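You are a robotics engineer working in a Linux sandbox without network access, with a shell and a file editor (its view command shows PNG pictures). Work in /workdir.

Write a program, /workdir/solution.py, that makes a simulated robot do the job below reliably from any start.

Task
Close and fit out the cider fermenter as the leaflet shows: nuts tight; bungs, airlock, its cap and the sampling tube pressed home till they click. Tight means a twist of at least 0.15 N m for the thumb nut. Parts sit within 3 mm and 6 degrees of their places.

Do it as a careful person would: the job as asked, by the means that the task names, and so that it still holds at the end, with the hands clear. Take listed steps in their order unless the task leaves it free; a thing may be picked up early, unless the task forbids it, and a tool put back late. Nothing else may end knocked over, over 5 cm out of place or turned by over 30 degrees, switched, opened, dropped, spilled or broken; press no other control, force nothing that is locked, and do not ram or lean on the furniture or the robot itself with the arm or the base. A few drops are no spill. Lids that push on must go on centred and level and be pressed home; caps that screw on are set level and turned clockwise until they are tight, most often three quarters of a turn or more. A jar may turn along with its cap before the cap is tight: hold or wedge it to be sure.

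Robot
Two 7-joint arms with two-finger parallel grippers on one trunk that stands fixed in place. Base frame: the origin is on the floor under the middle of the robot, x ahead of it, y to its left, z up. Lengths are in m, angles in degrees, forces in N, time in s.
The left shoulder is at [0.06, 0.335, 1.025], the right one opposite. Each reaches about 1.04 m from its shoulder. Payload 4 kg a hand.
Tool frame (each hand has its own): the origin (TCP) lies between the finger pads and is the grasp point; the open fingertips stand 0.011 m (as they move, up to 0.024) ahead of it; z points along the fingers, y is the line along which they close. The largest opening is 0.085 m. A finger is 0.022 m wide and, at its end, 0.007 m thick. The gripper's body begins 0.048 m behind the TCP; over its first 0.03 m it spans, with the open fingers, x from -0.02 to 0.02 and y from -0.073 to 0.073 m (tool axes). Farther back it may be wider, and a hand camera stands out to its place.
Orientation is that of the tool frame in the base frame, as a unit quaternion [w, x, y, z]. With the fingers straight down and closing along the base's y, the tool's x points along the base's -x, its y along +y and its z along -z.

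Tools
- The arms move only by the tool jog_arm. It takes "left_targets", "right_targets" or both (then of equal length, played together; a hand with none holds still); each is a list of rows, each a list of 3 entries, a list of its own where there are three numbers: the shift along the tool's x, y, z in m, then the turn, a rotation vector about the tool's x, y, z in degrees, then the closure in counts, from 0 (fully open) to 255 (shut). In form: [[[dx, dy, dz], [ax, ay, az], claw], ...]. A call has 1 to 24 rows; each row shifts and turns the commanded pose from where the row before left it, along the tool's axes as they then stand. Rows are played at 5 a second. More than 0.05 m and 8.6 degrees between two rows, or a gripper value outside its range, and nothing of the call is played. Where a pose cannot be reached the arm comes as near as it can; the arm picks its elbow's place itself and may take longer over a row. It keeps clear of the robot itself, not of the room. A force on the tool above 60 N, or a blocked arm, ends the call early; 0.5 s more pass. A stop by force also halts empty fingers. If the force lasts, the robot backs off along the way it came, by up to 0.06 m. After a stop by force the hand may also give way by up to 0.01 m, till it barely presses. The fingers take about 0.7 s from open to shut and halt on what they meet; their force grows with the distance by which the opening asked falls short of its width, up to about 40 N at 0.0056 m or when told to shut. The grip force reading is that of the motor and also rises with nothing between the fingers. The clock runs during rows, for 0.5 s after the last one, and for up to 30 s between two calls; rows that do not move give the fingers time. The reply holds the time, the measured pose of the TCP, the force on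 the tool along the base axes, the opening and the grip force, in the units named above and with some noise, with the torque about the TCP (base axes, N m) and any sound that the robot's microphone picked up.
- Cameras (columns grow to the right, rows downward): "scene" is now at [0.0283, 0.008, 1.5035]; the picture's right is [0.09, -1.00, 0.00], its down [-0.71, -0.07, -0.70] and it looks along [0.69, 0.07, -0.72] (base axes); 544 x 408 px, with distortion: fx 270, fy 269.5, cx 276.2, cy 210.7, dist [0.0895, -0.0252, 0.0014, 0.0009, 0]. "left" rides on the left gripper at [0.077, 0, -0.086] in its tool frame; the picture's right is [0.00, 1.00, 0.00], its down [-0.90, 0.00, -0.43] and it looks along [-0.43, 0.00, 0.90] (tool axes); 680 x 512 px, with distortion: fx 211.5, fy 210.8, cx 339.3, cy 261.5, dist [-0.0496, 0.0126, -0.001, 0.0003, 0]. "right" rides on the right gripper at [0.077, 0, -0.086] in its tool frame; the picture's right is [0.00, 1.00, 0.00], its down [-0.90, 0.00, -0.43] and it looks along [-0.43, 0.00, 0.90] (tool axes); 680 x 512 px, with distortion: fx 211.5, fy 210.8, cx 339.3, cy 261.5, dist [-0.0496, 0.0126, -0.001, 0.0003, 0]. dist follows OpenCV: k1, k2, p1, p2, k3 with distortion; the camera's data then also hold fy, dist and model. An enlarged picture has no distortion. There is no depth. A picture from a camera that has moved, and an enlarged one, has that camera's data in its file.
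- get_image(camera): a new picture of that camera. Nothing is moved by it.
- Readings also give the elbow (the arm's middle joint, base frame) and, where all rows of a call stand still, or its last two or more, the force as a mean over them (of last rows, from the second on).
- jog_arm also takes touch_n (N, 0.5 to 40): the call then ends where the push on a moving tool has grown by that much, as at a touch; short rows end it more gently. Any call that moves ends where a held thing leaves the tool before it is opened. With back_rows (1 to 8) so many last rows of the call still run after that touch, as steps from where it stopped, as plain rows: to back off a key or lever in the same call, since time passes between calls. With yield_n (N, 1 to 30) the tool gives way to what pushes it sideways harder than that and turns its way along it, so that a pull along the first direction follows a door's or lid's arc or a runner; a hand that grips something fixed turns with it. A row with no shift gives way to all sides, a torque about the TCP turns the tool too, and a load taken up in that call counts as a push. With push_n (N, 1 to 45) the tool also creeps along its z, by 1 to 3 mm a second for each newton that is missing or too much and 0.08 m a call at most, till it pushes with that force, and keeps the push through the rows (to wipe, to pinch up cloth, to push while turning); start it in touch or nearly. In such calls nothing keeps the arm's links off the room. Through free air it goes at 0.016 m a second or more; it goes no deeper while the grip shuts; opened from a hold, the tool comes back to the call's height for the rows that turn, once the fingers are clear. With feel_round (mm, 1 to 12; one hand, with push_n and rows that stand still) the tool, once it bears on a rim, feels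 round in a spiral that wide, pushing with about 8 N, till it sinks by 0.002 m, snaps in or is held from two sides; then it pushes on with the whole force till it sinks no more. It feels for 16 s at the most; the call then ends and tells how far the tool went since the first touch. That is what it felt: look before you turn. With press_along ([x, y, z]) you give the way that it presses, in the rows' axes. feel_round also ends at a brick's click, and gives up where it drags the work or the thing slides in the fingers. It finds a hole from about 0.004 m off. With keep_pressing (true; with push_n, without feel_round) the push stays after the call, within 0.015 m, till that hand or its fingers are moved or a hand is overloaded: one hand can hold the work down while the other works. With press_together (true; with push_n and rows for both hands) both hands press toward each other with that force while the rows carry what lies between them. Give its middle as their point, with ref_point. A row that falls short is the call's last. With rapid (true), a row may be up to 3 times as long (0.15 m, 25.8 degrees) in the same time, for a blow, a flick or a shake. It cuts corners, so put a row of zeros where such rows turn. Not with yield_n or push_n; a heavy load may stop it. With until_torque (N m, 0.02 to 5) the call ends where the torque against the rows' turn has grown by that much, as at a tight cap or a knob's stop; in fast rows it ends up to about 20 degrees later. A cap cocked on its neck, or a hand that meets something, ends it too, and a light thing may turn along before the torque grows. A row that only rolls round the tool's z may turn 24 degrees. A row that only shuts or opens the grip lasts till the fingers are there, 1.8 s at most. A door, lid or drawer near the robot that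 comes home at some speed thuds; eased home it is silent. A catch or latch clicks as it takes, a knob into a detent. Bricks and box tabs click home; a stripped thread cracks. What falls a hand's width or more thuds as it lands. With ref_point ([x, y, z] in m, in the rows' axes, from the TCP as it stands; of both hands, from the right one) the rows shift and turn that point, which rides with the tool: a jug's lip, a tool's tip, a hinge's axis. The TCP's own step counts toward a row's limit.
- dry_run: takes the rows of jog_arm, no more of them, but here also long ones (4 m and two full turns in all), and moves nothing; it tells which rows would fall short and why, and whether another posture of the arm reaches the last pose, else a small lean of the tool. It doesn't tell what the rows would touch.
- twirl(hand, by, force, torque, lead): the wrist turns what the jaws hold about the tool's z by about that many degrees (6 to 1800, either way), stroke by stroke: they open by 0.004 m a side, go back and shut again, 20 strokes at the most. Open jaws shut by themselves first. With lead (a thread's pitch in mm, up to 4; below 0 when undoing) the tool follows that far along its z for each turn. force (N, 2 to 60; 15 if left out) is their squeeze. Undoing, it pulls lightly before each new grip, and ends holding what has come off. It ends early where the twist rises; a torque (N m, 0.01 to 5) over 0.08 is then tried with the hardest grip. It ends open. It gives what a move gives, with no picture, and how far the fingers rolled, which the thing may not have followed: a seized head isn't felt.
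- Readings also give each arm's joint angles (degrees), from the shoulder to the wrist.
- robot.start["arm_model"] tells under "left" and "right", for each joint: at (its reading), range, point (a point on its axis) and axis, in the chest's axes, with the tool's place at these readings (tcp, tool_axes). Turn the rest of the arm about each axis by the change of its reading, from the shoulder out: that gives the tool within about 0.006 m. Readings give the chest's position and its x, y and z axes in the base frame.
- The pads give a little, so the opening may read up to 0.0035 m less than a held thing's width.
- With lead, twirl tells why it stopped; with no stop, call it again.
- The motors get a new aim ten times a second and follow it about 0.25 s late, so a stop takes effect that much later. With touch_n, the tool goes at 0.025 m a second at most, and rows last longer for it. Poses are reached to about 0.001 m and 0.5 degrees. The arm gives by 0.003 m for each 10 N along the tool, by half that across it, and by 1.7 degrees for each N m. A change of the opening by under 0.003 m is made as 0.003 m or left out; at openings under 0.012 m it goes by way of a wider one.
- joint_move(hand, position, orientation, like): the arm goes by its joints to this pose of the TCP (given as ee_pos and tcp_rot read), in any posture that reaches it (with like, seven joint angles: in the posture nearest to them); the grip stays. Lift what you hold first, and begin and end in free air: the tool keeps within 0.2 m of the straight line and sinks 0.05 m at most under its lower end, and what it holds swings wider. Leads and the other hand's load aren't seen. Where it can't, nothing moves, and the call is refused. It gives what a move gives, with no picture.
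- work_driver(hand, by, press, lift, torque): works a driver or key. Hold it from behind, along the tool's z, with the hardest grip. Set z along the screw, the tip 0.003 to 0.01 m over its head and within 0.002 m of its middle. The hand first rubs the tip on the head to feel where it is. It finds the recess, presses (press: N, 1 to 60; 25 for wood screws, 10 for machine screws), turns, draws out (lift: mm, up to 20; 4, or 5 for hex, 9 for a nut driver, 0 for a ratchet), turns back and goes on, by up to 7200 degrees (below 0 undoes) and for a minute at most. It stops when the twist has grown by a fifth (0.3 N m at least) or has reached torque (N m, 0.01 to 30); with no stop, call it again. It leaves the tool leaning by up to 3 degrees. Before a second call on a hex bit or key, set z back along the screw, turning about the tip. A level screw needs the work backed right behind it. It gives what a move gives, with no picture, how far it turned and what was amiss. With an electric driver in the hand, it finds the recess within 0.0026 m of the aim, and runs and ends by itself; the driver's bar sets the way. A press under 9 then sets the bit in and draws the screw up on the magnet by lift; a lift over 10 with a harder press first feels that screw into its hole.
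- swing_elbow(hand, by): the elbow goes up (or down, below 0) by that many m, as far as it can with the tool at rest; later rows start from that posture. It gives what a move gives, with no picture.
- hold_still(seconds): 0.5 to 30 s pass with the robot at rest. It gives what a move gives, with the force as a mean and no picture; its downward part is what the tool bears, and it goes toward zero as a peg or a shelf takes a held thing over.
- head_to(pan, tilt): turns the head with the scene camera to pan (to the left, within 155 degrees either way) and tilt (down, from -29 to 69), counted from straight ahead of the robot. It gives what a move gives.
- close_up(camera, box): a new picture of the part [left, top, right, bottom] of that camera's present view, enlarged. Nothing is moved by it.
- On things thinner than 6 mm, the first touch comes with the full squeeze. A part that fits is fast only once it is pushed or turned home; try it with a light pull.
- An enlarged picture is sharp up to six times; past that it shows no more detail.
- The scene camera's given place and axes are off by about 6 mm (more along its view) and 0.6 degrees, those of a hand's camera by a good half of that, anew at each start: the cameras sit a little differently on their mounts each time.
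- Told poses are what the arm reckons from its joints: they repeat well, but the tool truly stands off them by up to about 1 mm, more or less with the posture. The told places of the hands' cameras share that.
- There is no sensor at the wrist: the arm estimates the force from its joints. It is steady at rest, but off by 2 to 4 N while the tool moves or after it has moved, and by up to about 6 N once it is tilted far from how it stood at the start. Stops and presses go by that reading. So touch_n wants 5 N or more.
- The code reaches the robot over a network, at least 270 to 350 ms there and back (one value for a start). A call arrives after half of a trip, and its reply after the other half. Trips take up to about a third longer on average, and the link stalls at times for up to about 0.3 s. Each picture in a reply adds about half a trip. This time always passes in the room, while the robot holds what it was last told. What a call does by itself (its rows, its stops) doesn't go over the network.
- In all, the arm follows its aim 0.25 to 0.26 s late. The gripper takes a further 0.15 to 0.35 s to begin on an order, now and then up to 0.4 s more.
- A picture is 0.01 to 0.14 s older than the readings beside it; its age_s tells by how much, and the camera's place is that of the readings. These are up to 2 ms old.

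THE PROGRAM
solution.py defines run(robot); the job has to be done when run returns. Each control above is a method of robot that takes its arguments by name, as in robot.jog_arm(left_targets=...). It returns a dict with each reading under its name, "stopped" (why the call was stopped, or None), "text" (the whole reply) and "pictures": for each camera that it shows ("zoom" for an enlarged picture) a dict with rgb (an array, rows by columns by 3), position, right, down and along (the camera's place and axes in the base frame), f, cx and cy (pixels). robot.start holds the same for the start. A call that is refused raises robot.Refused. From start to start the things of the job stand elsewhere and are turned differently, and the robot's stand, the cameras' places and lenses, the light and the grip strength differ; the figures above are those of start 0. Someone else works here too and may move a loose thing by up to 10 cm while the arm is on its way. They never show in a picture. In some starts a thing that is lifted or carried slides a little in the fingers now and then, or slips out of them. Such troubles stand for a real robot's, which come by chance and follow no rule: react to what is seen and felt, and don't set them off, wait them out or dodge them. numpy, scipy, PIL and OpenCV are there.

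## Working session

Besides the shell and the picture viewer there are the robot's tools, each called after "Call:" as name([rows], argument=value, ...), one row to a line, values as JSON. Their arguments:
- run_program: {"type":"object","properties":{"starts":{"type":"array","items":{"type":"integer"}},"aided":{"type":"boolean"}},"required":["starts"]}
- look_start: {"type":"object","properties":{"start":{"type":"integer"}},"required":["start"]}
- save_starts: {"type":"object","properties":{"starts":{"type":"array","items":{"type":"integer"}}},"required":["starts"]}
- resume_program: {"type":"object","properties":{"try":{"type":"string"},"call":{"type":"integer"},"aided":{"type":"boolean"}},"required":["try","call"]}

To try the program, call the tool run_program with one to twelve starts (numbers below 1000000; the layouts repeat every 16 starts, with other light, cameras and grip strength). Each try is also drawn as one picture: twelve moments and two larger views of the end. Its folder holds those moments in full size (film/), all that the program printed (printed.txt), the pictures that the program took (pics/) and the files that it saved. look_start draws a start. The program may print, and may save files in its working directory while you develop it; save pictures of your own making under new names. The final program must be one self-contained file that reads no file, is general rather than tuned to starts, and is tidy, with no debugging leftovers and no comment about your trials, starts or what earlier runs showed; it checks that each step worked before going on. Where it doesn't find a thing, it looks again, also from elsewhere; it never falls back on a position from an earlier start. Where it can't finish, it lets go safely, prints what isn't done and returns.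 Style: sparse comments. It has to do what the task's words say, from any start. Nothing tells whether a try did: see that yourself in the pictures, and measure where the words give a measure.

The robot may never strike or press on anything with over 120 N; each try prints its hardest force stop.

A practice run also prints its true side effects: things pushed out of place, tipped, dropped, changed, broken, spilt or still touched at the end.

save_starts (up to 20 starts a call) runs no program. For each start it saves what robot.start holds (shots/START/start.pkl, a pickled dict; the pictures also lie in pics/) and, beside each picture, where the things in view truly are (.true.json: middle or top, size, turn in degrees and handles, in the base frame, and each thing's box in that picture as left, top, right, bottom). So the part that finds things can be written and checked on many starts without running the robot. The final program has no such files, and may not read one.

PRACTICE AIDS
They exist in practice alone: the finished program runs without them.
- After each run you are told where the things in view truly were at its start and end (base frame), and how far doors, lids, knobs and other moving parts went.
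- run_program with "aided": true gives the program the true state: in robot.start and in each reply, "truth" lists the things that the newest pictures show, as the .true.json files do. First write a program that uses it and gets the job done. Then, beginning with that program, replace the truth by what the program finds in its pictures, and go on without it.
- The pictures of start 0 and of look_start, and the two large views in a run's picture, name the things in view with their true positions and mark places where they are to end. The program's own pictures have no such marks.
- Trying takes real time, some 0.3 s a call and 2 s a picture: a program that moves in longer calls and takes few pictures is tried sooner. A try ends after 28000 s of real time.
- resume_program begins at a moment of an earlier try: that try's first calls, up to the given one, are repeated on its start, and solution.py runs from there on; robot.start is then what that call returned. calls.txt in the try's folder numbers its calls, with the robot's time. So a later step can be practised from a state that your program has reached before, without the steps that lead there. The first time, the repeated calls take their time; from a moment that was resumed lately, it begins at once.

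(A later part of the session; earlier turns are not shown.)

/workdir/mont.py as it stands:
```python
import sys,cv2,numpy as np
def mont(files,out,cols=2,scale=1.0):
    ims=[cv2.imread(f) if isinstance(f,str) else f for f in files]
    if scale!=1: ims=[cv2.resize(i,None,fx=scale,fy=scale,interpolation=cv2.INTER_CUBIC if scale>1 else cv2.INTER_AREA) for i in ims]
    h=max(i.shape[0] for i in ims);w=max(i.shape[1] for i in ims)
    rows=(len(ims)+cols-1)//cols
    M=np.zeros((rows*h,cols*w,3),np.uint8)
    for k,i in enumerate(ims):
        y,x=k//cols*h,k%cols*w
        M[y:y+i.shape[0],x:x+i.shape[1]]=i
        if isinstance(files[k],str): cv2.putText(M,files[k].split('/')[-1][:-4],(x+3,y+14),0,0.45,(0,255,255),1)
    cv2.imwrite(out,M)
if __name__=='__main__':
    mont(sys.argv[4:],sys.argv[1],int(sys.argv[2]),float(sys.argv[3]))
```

View /tmp/m031.png

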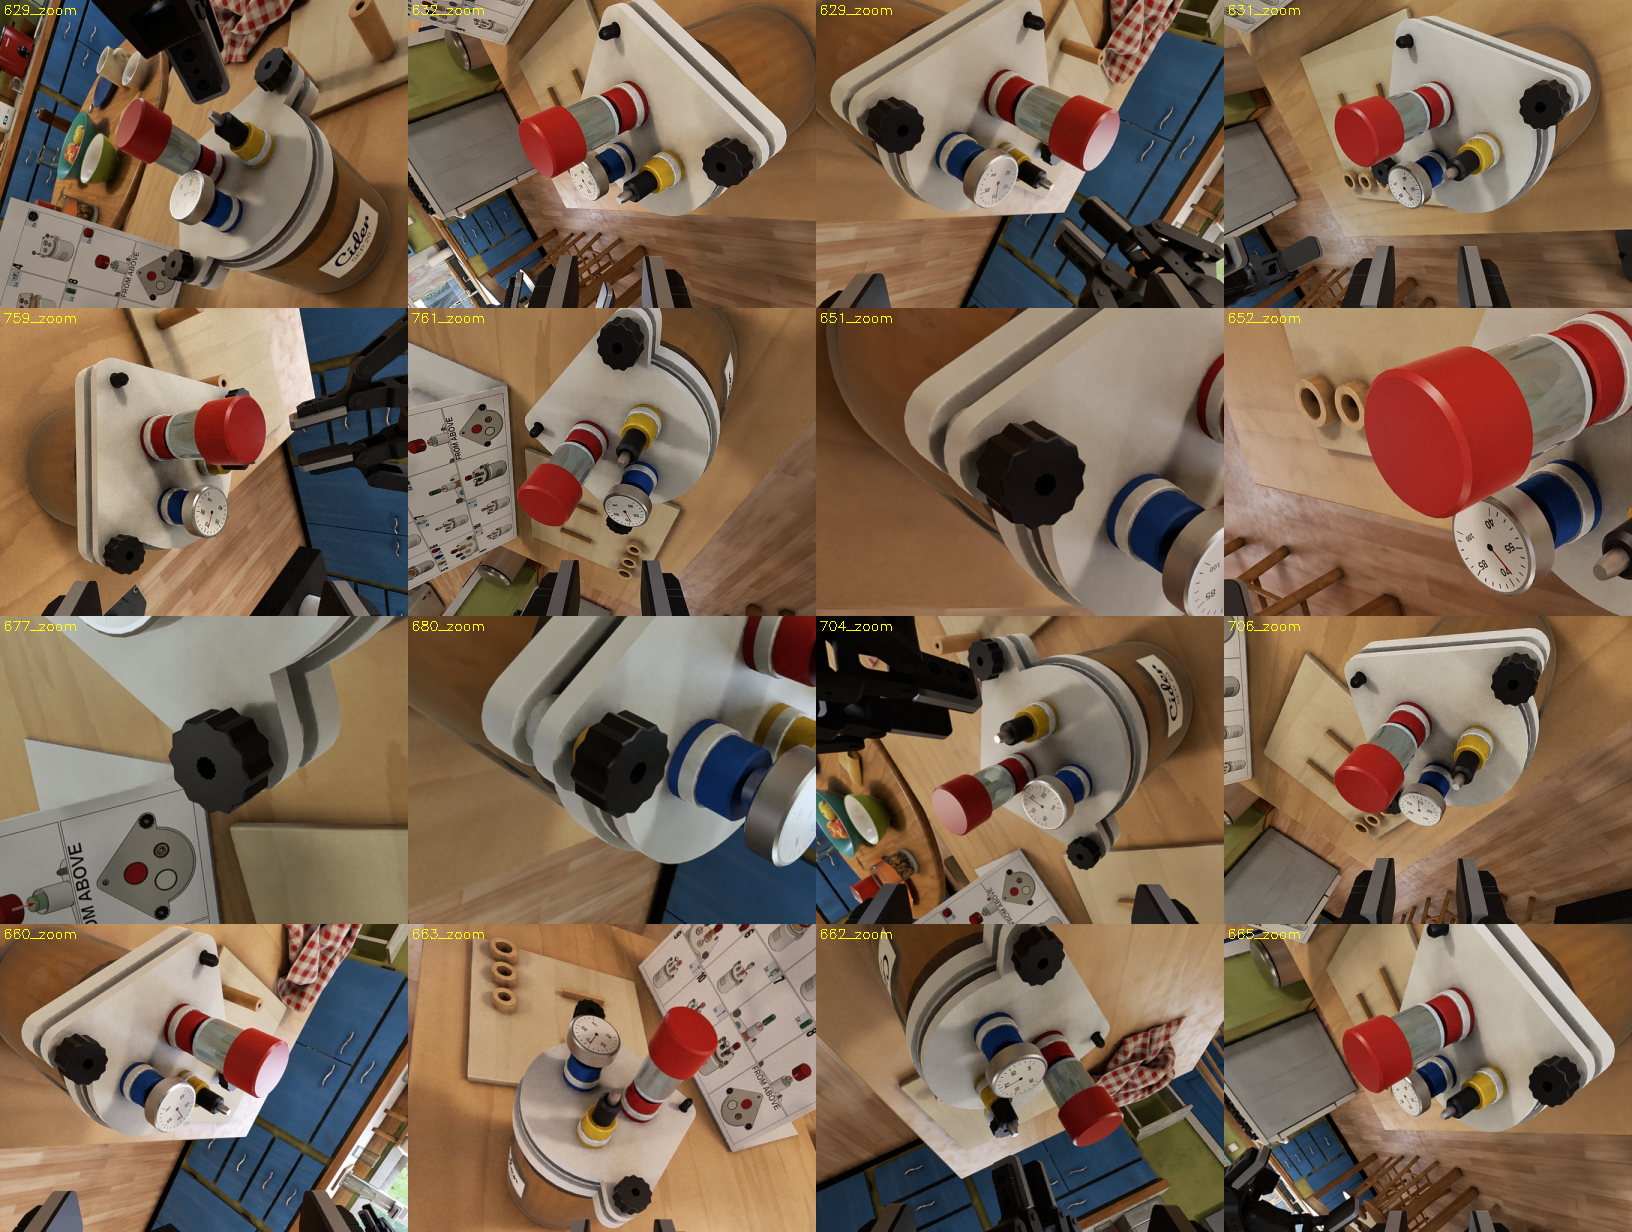

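Call:
run_program(starts=[216,217,218,219,220,221,222,223])

```text
start 216: the program ran to its end; ended at 1559 s after 592 calls; force stops 0; side effects: none; picture: runs/032_start216/film.png
truly, at the start (base frame, m): cider fermenter middle [0.676, 0.032, 0.828], turned -80.0 degrees; seal ring middle [0.769, -0.368, 0.754], turned 172.0 degrees; fermenter lid middle [0.739, 0.329, 0.771], turned -90.0 degrees; airlock bell middle [0.631, -0.389, 0.767], turned 44.0 degrees; thermometer middle [0.563, -0.222, 0.808], turned 133.0 degrees; thumb nut middle [0.808, 0.152, 0.749], turned 3.0 degrees; thumb nut middle [0.596, 0.184, 0.75], turned 41.0 degrees; red bung middle [0.6, 0.434, 0.764], turned -90.0 degrees; blue bung middle [0.6, 0.382, 0.764], turned -90.0 degrees; yellow bung middle [0.521, 0.393, 0.753], turned -150.0 degrees; airlock body middle [0.743, -0.225, 0.766], turned -115.0 degrees; airlock cap middle [0.532, -0.405, 0.759], turned -170.0 degrees; sampling tube middle [0.672, -0.183, 0.81], turned -90.0 degrees; lid board middle [0.695, 0.329, 0.752], turned -90.0 degrees; airlock board middle [0.672, -0.278, 0.78], turned -90.0 degrees
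truly, at the end (base frame, m): cider fermenter middle [0.675, 0.033, 0.828], turned -81.0 degrees; seal ring middle [0.663, 0.031, 0.89], turned -120.0 degrees; fermenter lid middle [0.677, 0.033, 0.904], turned -81.0 degrees; airlock bell middle [0.692, 0.035, 0.964], turned 38.0 degrees; thermometer middle [0.643, 0.055, 0.89], turned 101.0 degrees; thumb nut middle [0.65, 0.113, 0.912], turned -54.0 degrees; thumb nut middle [0.676, -0.051, 0.912], turned -24.0 degrees; red bung middle [0.693, 0.036, 0.913], turned -104.0 degrees; blue bung middle [0.643, 0.055, 0.913], turned -103.0 degrees; yellow bung middle [0.652, 0.002, 0.913], turned -170.0 degrees; airlock body middle [0.693, 0.036, 0.94], turned -130.0 degrees; airlock cap middle [0.693, 0.036, 0.975], turned 21.0 degrees; sampling tube middle [0.652, 0.002, 0.897], turned -84.0 degrees; lid board middle [0.695, 0.329, 0.752], turned -90.0 degrees
The seal ring is in place.
The lid is in place.
The first nut is tight.
The second nut is tight.
The red bung is clicked home.
The blue bung is clicked home.
The yellow bung is clicked home.
The airlock body is clicked home.
The bell is in place.
The airlock cap is clicked home.
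The thermometer is in place.
The sampling tube is clicked home.
The fermenter is closed and fitted out.

start 217: the program ran to its end; ended at 1564 s after 599 calls; force stops 0; side effects: none; picture: runs/032_start217/film.png
truly, at the start (base frame, m): cider fermenter middle [0.708, 0.106, 0.828], turned -114.0 degrees; seal ring middle [0.843, -0.249, 0.752], turned -59.0 degrees; fermenter lid middle [0.759, 0.413, 0.771], turned -96.0 degrees; airlock bell middle [0.649, -0.291, 0.767], turned -23.0 degrees; thermometer middle [0.715, -0.144, 0.761], turned 174.0 degrees; thumb nut middle [0.619, 0.274, 0.749], turned -72.0 degrees; thumb nut middle [0.567, 0.302, 0.759], turned 27.0 degrees; red bung middle [0.633, 0.533, 0.764], turned -96.0 degrees; blue bung middle [0.627, 0.482, 0.764], turned -96.0 degrees; yellow bung middle [0.539, 0.546, 0.753], turned -69.0 degrees; airlock body middle [0.53, 0.05, 0.756], turned -125.0 degrees; airlock cap middle [0.519, -0.237, 0.757], turned 65.0 degrees; sampling tube middle [0.666, -0.126, 0.81], turned -83.0 degrees; lid board middle [0.715, 0.418, 0.752], turned -96.0 degrees
truly, at the end (base frame, m): cider fermenter middle [0.707, 0.106, 0.828], turned -113.0 degrees; seal ring middle [0.696, 0.111, 0.89], turned -4.0 degrees; fermenter lid middle [0.709, 0.105, 0.904], turned -113.0 degrees; airlock bell middle [0.724, 0.099, 0.964], turned 12.0 degrees; thermometer middle [0.692, 0.142, 0.89], turned 134.0 degrees; thumb nut middle [0.663, 0.035, 0.912], turned 117.0 degrees; thumb nut middle [0.729, 0.187, 0.912], turned -66.0 degrees; red bung middle [0.724, 0.099, 0.913], turned -122.0 degrees; blue bung middle [0.692, 0.142, 0.913], turned -121.0 degrees; yellow bung middle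 [0.671, 0.093, 0.913], turned -91.0 degrees; airlock body middle [0.724, 0.099, 0.94], turned 127.0 degrees; airlock cap middle [0.724, 0.099, 0.975], turned 160.0 degrees; sampling tube middle [0.671, 0.093, 0.897], turned -76.0 degrees; lid board middle [0.715, 0.418, 0.752], turned -96.0 degrees
The seal ring is in place.
The lid is in place.
The first nut is tight.
The second nut is tight.
The red bung is clicked home.
The blue bung is clicked home.
The yellow bung is clicked home.
The airlock body is clicked home.
The bell is in place.
The airlock cap is clicked home.
The thermometer is in place.
The sampling tube is clicked home.
The fermenter is closed and fitted out.

start 218: the program ran to its end; ended at 1561 s after 595 calls; force stops 0; side effects: none; picture: runs/032_start218/film.png
truly, at the start (base frame, m): cider fermenter middle [0.66, 0.02, 0.828], turned -90.0 degrees; seal ring middle [0.824, -0.283, 0.754], turned -100.0 degrees; fermenter lid middle [0.776, 0.343, 0.771], turned -89.0 degrees; airlock bell middle [0.554, -0.326, 0.749], turned 107.0 degrees; thermometer middle [0.516, -0.065, 0.798], turned -57.0 degrees; thumb nut middle [0.63, 0.163, 0.749], turned -15.0 degrees; thumb nut middle [0.743, 0.161, 0.749], turned 143.0 degrees; red bung middle [0.634, 0.444, 0.764], turned -89.0 degrees; blue bung middle [0.636, 0.392, 0.764], turned -89.0 degrees; yellow bung middle [0.534, 0.296, 0.753], turned -137.0 degrees; airlock body middle [0.541, 0.031, 0.756], turned -72.0 degrees; airlock cap middle [0.727, -0.438, 0.758], turned 97.0 degrees; sampling tube middle [0.68, -0.196, 0.81], turned -71.0 degrees
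truly, at the end (base frame, m): cider fermenter middle [0.659, 0.02, 0.828], turned -90.0 degrees; seal ring middle [0.648, 0.021, 0.89], turned -128.0 degrees; fermenter lid middle [0.662, 0.021, 0.904], turned -90.0 degrees; airlock bell middle [0.678, 0.021, 0.964], turned -23.0 degrees; thermometer middle [0.632, 0.047, 0.89], turned -17.0 degrees; thumb nut middle [0.648, -0.063, 0.912], turned 152.0 degrees; thumb nut middle [0.647, 0.103, 0.912], turned 105.0 degrees; red bung middle [0.678, 0.021, 0.913], turned -99.0 degrees; blue bung middle [0.632, 0.048, 0.913], turned -98.0 degrees; yellow bung middle [0.632, -0.006, 0.913], turned -158.0 degrees; airlock body middle [0.678, 0.021, 0.94], turned -135.0 degrees; airlock cap middle [0.678, 0.021, 0.975], turned 144.0 degrees; sampling tube middle [0.632, -0.006, 0.897], turned -71.0 degrees
The seal ring is in place.
The lid is in place.
The first nut is tight.
The second nut is tight.
The red bung is clicked home.
The blue bung is clicked home.
The yellow bung is clicked home.
The airlock body is clicked home.
The bell is in place.
The airlock cap is clicked home.
The thermometer is in place.
The sampling tube is clicked home.
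The fermenter is closed and fitted out.

start 219: the program ran to its end; ended at 1627 s after 598 calls; force stops 0; side effects: none; picture: runs/032_start219/film.png
truly, at the start (base frame, m): cider fermenter middle [0.702, -0.005, 0.828], turned -90.0 degrees; seal ring middle [0.781, -0.324, 0.754], turned 85.0 degrees; fermenter lid middle [0.75, 0.338, 0.771], turned -89.0 degrees; airlock bell middle [0.606, -0.36, 0.767], turned -55.0 degrees; thermometer middle [0.731, -0.199, 0.761], turned -29.0 degrees; thumb nut middle [0.758, 0.154, 0.749], turned -140.0 degrees; thumb nut middle [0.674, 0.192, 0.753], turned -19.0 degrees; red bung middle [0.609, 0.441, 0.764], turned -89.0 degrees; blue bung middle [0.61, 0.389, 0.764], turned -89.0 degrees; yellow bung middle [0.545, 0.351, 0.753], turned 180.0 degrees; airlock body middle [0.624, -0.238, 0.766], turned -85.0 degrees; airlock cap middle [0.586, -0.436, 0.76], turned -100.0 degrees; sampling tube middle [0.672, -0.193, 0.81], turned -86.0 degrees; lid board middle [0.705, 0.338, 0.752], turned -89.0 degrees
truly, at the end (base frame, m): cider fermenter middle [0.701, -0.005, 0.828], turned -90.0 degrees; seal ring middle [0.689, -0.004, 0.89], turned 145.0 degrees; fermenter lid middle [0.704, -0.005, 0.904], turned -90.0 degrees; airlock bell middle [0.721, -0.006, 0.964], turned -39.0 degrees; thermometer middle [0.674, 0.021, 0.89], turned 123.0 degrees; thumb nut middle [0.689, 0.078, 0.912], turned -178.0 degrees; thumb nut middle [0.69, -0.088, 0.912], turned 93.0 degrees; red bung middle [0.721, -0.005, 0.913], turned -97.0 degrees; blue bung middle [0.674, 0.022, 0.914], turned -97.0 degrees; yellow bung middle [0.675, -0.032, 0.913], turned 173.0 degrees; airlock body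 middle [0.721, -0.005, 0.94], turned -124.0 degrees; airlock cap middle [0.721, -0.005, 0.975], turned -39.0 degrees; sampling tube middle [0.675, -0.032, 0.897], turned -86.0 degrees; lid board middle [0.705, 0.338, 0.752], turned -89.0 degrees
The seal ring is in place.
The lid is in place.
The first nut is tight.
The second nut is tight.
The red bung is clicked home.
The blue bung is clicked home.
The yellow bung is clicked home.
The airlock body is clicked home.
The bell is in place.
The airlock cap is clicked home.
The thermometer is in place.
The sampling tube is clicked home.
The fermenter is closed and fitted out.

start 220: the program ran to its end; ended at 1636 s after 713 calls; force stops 0; side effects: none; picture: runs/032_start220/film.png
truly, at the start (base frame, m): cider fermenter middle [0.66, 0.02, 0.828], turned -90.0 degrees; seal ring middle [0.795, -0.365, 0.754], turned 164.0 degrees; fermenter lid middle [0.755, 0.336, 0.771], turned -88.0 degrees; airlock bell middle [0.623, -0.312, 0.767], turned 95.0 degrees; thermometer middle [0.75, -0.14, 0.756], turned 32.0 degrees; thumb nut middle [0.683, 0.16, 0.749], turned 158.0 degrees; thumb nut middle [0.526, 0.225, 0.749], turned 170.0 degrees; red bung middle [0.612, 0.436, 0.764], turned -88.0 degrees; blue bung middle [0.614, 0.384, 0.764], turned -88.0 degrees; yellow bung middle [0.52, 0.46, 0.753], turned -63.0 degrees; airlock body middle [0.939, -0.212, 0.756], turned 180.0 degrees; airlock cap middle [0.607, -0.374, 0.762], turned -97.0 degrees; sampling tube middle [0.697, -0.212, 0.81], turned -92.0 degrees; airlock board middle [0.693, -0.306, 0.78], turned -92.0 degrees
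truly, at the end (base frame, m): cider fermenter middle [0.66, 0.02, 0.828], turned -90.0 degrees; seal ring middle [0.647, 0.021, 0.891], turned 180.0 degrees; fermenter lid middle [0.92, 0.165, 0.764], turned -124.0 degrees; airlock bell middle [0.623, -0.312, 0.767], turned 95.0 degrees; thermometer middle [0.75, -0.14, 0.756], turned 32.0 degrees; thumb nut middle [0.683, 0.16, 0.749], turned 158.0 degrees; thumb nut middle [0.526, 0.225, 0.749], turned 170.0 degrees; red bung middle [0.612, 0.436, 0.764], turned -88.0 degrees; blue bung middle [0.614, 0.384, 0.764], turned -88.0 degrees; yellow bung middle [0.52, 0.46, 0.753], turned -63.0 degrees; airlock body middle [0.939, -0.212, 0.756], turned 180.0 degrees; airlock cap middle [0.607, -0.374, 0.762], turned -97.0 degrees; sampling tube middle [0.697, -0.212, 0.81], turned -92.0 degrees
The seal ring is in place.
Trouble: the left arm was stopped on its way: stopped (left hand): the held thing left the tool; the commanded pose is now the measured one.
Trouble: the lid was not found.
Trouble: the lid was not found.
Trouble: the lid was not found.
Trouble: the lid was not found.
Trouble: the lid was not found.
Trouble: the lid was not found.
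Trouble: the lid was not found.
Trouble: the lid was not found.
Giving up: it failed too often.
Not done: lid, first nut, second nut, red bung, blue bung, yellow bung, airlock body, bell, airlock cap, thermometer, sampling tube.

start 221: the program ran to its end; ended at 1686 s after 626 calls; force stops 0; side effects: none; picture: runs/032_start221/film.png
truly, at the start (base frame, m): cider fermenter middle [0.713, 0.056, 0.828], turned -97.0 degrees; seal ring middle [0.79, -0.456, 0.754], turned 47.0 degrees; fermenter lid middle [0.794, 0.325, 0.771], turned -90.0 degrees; airlock bell middle [0.675, -0.354, 0.767], turned -159.0 degrees; thermometer middle [0.828, -0.184, 0.756], turned -33.0 degrees; thumb nut middle [0.579, 0.237, 0.749], turned 139.0 degrees; thumb nut middle [0.684, -0.118, 0.749], turned 104.0 degrees; red bung middle [0.655, 0.43, 0.764], turned -90.0 degrees; blue bung middle [0.655, 0.378, 0.764], turned -90.0 degrees; yellow bung middle [0.627, 0.484, 0.753], turned -98.0 degrees; airlock body middle [0.582, -0.11, 0.756], turned -71.0 degrees; airlock cap middle [0.613, -0.367, 0.762], turned 37.0 degrees; sampling tube middle [0.748, -0.216, 0.81], turned -98.0 degrees; lid board middle [0.75, 0.325, 0.752], turned -90.0 degrees
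truly, at the end (base frame, m): cider fermenter middle [0.713, 0.054, 0.828], turned -98.0 degrees; seal ring middle [0.701, 0.056, 0.89], turned 134.0 degrees; fermenter lid middle [0.715, 0.054, 0.904], turned -98.0 degrees; airlock bell middle [0.732, 0.051, 0.964], turned -168.0 degrees; thermometer middle [0.69, 0.085, 0.89], turned -93.0 degrees; thumb nut middle [0.713, 0.138, 0.912], turned 103.0 degrees; thumb nut middle [0.69, -0.027, 0.912], turned 66.0 degrees; red bung middle [0.732, 0.051, 0.913], turned -91.0 degrees; blue bung middle [0.69, 0.084, 0.913], turned -91.0 degrees; yellow bung middle [0.682, 0.031, 0.913], turned -150.0 degrees; airlock body middle [0.732, 0.051, 0.94], turned -169.0 degrees; airlock cap middle [0.732, 0.051, 0.975], turned 20.0 degrees; sampling tube middle [0.682, 0.031, 0.897], turned -102.0 degrees
Trouble: the seal ring slipped out of the fingers.
The seal ring is in place.
The lid is in place.
The first nut is tight.
The second nut is tight.
The red bung is clicked home.
The blue bung is clicked home.
The yellow bung is clicked home.
Trouble: the right hand has no room to start from.
The airlock body is clicked home.
The bell is in place.
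The airlock cap is clicked home.
Trouble: the left hand has no room to start from.
The thermometer is in place.
The sampling tube is clicked home.
The fermenter is closed and fitted out.

start 222: the program ran to its end; ended at 1844 s after 694 calls; force stops 0; side effects: none; picture: runs/032_start222/film.png
truly, at the start (base frame, m): cider fermenter middle [0.69, 0.145, 0.828], turned -91.0 degrees; seal ring middle [0.83, -0.278, 0.754], turned 120.0 degrees; fermenter lid middle [0.751, 0.426, 0.771], turned -94.0 degrees; airlock bell middle [0.511, -0.228, 0.757], turned -25.0 degrees; thermometer middle [0.925, -0.136, 0.751], turned 1.0 degrees; thumb nut middle [0.659, 0.302, 0.759], turned 102.0 degrees; thumb nut middle [0.575, 0.288, 0.752], turned 37.0 degrees; red bung middle [0.619, 0.541, 0.764], turned -94.0 degrees; blue bung middle [0.615, 0.489, 0.764], turned -94.0 degrees; yellow bung middle [0.518, 0.55, 0.753], turned 100.0 degrees; airlock body middle [0.675, -0.03, 0.756], turned 37.0 degrees; airlock cap middle [0.595, -0.268, 0.762], turned -118.0 degrees; sampling tube middle [0.72, -0.12, 0.81], turned -99.0 degrees; airlock board middle [0.706, -0.214, 0.78], turned -99.0 degrees
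truly, at the end (base frame, m): cider fermenter middle [0.69, 0.145, 0.828], turned -91.0 degrees; seal ring middle [0.677, 0.146, 0.89], turned -178.0 degrees; fermenter lid middle [0.692, 0.144, 0.904], turned -91.0 degrees; airlock bell middle [0.708, 0.145, 0.964], turned 36.0 degrees; thermometer middle [0.663, 0.172, 0.89], turned -130.0 degrees; thumb nut middle [0.676, 0.062, 0.912], turned -131.0 degrees; thumb nut middle [0.68, 0.228, 0.912], turned 95.0 degrees; red bung middle [0.709, 0.144, 0.913], turned -144.0 degrees; blue bung middle [0.663, 0.172, 0.913], turned -111.0 degrees; yellow bung middle [0.662, 0.118, 0.913], turned 72.0 degrees; airlock body middle [0.709, 0.144, 0.94], turned -105.0 degrees; airlock cap middle [0.709, 0.144, 0.975], turned -89.0 degrees; sampling tube middle [0.662, 0.118, 0.897], turned -86.0 degrees; lid board middle [0.707, 0.429, 0.752], turned -94.0 degrees
The seal ring is in place.
The lid is in place.
The first nut is tight.
The second nut is tight.
The red bung is clicked home.
The blue bung is clicked home.
The yellow bung is clicked home.
The airlock body is clicked home.
The bell is in place.
The airlock cap is clicked home.
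Trouble: no grip on the thermometer is free and in reach.
Trouble: no grip on the thermometer is free and in reach.
The thermometer is in place.
The sampling tube is clicked home.
The fermenter is closed and fitted out.

start 223: the program ran to its end; ended at 1517 s after 556 calls; force stops 0; side effects: none; picture: runs/032_start223/film.png
truly, at the start (base frame, m): cider fermenter middle [0.666, 0.131, 0.828], turned -87.0 degrees; seal ring middle [0.79, -0.196, 0.754], turned 30.0 degrees; fermenter lid middle [0.731, 0.422, 0.771], turned -91.0 degrees; airlock bell middle [0.664, -0.358, 0.749], turned 178.0 degrees; thermometer middle [0.59, -0.094, 0.758], turned -7.0 degrees; thumb nut middle [0.831, 0.249, 0.749], turned -5.0 degrees; thumb nut middle [0.632, 0.272, 0.749], turned 16.0 degrees; red bung middle [0.592, 0.528, 0.764], turned -91.0 degrees; blue bung middle [0.592, 0.476, 0.764], turned -91.0 degrees; yellow bung middle [0.592, 0.424, 0.764], turned -91.0 degrees; airlock body middle [0.561, -0.036, 0.756], turned 75.0 degrees; airlock cap middle [0.624, -0.266, 0.762], turned 134.0 degrees; sampling tube middle [0.709, -0.099, 0.81], turned -85.0 degrees; lid board middle [0.686, 0.422, 0.752], turned -91.0 degrees
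truly, at the end (base frame, m): cider fermenter middle [0.666, 0.131, 0.828], turned -87.0 degrees; seal ring middle [0.654, 0.131, 0.89], turned 52.0 degrees; fermenter lid middle [0.668, 0.132, 0.904], turned -87.0 degrees; airlock bell middle [0.685, 0.135, 0.964], turned -64.0 degrees; thermometer middle [0.636, 0.157, 0.89], turned 111.0 degrees; thumb nut middle [0.658, 0.048, 0.912], turned 54.0 degrees; thumb nut middle [0.65, 0.214, 0.912], turned -65.0 degrees; red bung middle [0.685, 0.133, 0.913], turned -117.0 degrees; blue bung middle [0.637, 0.157, 0.913], turned -117.0 degrees; yellow bung middle [0.64, 0.104, 0.913], turned -139.0 degrees; airlock body middle [0.685, 0.133, 0.94], turned -116.0 degrees; airlock cap middle [0.685, 0.133, 0.975], turned 152.0 degrees; sampling tube middle [0.64, 0.104, 0.897], turned -68.0 degrees; lid board middle [0.686, 0.422, 0.752], turned -90.0 degrees
The seal ring is in place.
The lid is in place.
The first nut is tight.
The second nut is tight.
The red bung is clicked home.
The blue bung is clicked home.
The yellow bung is clicked home.
The airlock body is clicked home.
The bell is in place.
The airlock cap is clicked home.
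The thermometer is in place.
The sampling tube is clicked home.
The fermenter is closed and fitted out.
```

```bash
cd /workdir; sed -n 85,150p runs/032_start220/calls.txt | tr '\n' ';'; ls runs/032_start220/film; ls runs/032_start220/pics | wc -l
```

```text
85 205.1 s joint_move;86 205.6 s close_up;87 207.3 s joint_move;88 210.2 s joint_move;89 213.6 s joint_move;90 214.1 s close_up;91 216.9 s joint_move;92 217.2 s close_up;93 221.5 s joint_move;94 221.8 s close_up;95 223.9 s joint_move;96 224.4 s close_up;97 227.8 s joint_move;98 228.2 s close_up;99 230.9 s joint_move;100 231.3 s close_up;101 235.0 s joint_move;102 235.5 s close_up;103 239.8 s joint_move;104 240.2 s close_up;105 244.0 s joint_move;106 244.5 s close_up;107 248.0 s joint_move;108 248.5 s close_up;109 251.4 s joint_move;110 251.8 s close_up;111 255.0 s joint_move;112 255.4 s close_up;113 258.2 s joint_move;114 258.5 s close_up;115 261.2 s joint_move;116 261.6 s close_up;117 265.8 s joint_move;118 266.2 s close_up;119 274.9 s joint_move;120 275.3 s close_up;121 278.1 s joint_move;122 280.5 s joint_move;123 280.9 s close_up;124 284.9 s jog_arm;125 290.5 s joint_move;126 291.6 s jog_arm;127 292.0 s close_up;128 293.7 s jog_arm;129 296.4 s jog_arm;130 298.1 s jog_arm;131 299.5 s jog_arm;132 301.1 s jog_arm;133 303.2 s joint_move;134 305.1 s hold_still;135 307.2 s jog_arm;136 308.7 s jog_arm;137 311.2 s joint_move;138 311.5 s close_up;139 316.3 s joint_move;140 316.8 s close_up;141 322.2 s joint_move;142 322.6 s close_up;143 327.0 s joint_move;144 327.4 s close_up;145 332.6 s joint_move;146 333.1 s close_up;147 336.4 s joint_move;148 336.8 s close_up;149 343.2 s joint_move;150 345.2 s joint_move;00_0s.png
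01_45s.png
02_106s.png
03_187s.png
04_261s.png
05_365s.png
06_572s.png
07_803s.png
08_1002s.png
09_1184s.png
10_1466s.png
11_1636s.png
670
```

View /workdir/runs/032_start220/film.png

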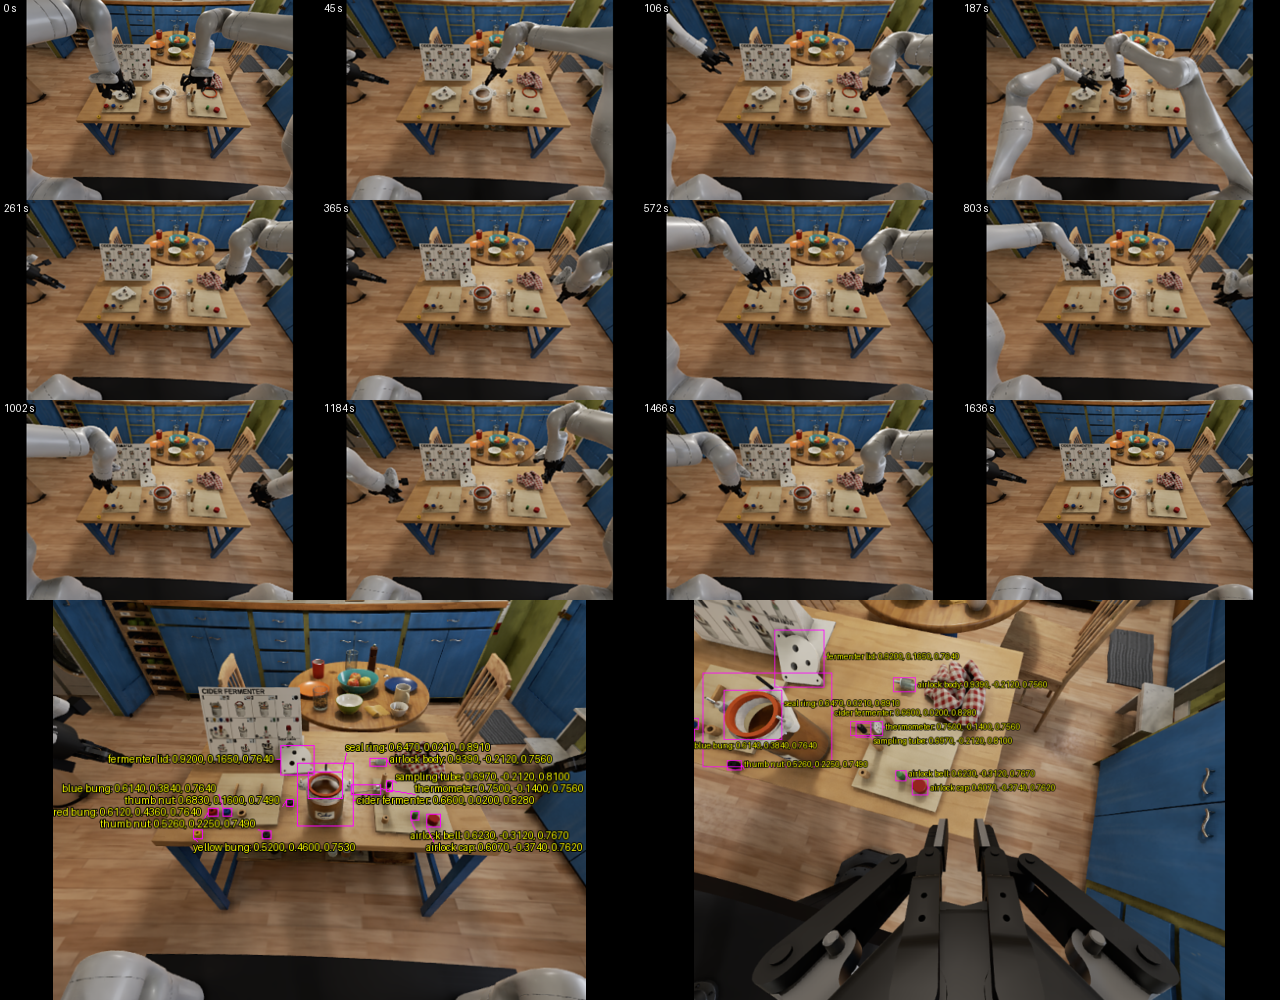

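```bash
cd /workdir && ls runs/032_start220/pics | sed -n 130,175p | tr '\n' ' '; cd runs/032_start220/pics; python3 ../../../mont.py /tmp/m.png 4 0.6 $(ls *_zoom.png | sed -n '50,65p')
```

```text
184_zoom.png 186_zoom.json 186_zoom.png 188_zoom.json 188_zoom.png 190_zoom.json 190_zoom.png 193_zoom.json 193_zoom.png 195_zoom.json 195_zoom.png 197_zoom.json 197_zoom.png 199_zoom.json 199_zoom.png 201_zoom.json 201_zoom.png 203_zoom.json 203_zoom.png 206_zoom.json 206_zoom.png 208_zoom.json 208_zoom.png 210_zoom.json 210_zoom.png 213_zoom.json 213_zoom.png 215_zoom.json 215_zoom.png 217_zoom.json 217_zoom.png 219_zoom.json 219_zoom.png 221_zoom.json 221_zoom.png 223_zoom.json 223_zoom.png 226_zoom.json 226_zoom.png 228_zoom.json 228_zoom.png 230_zoom.json 230_zoom.png 232_zoom.json 232_zoom.png 234_zoom.json 
```

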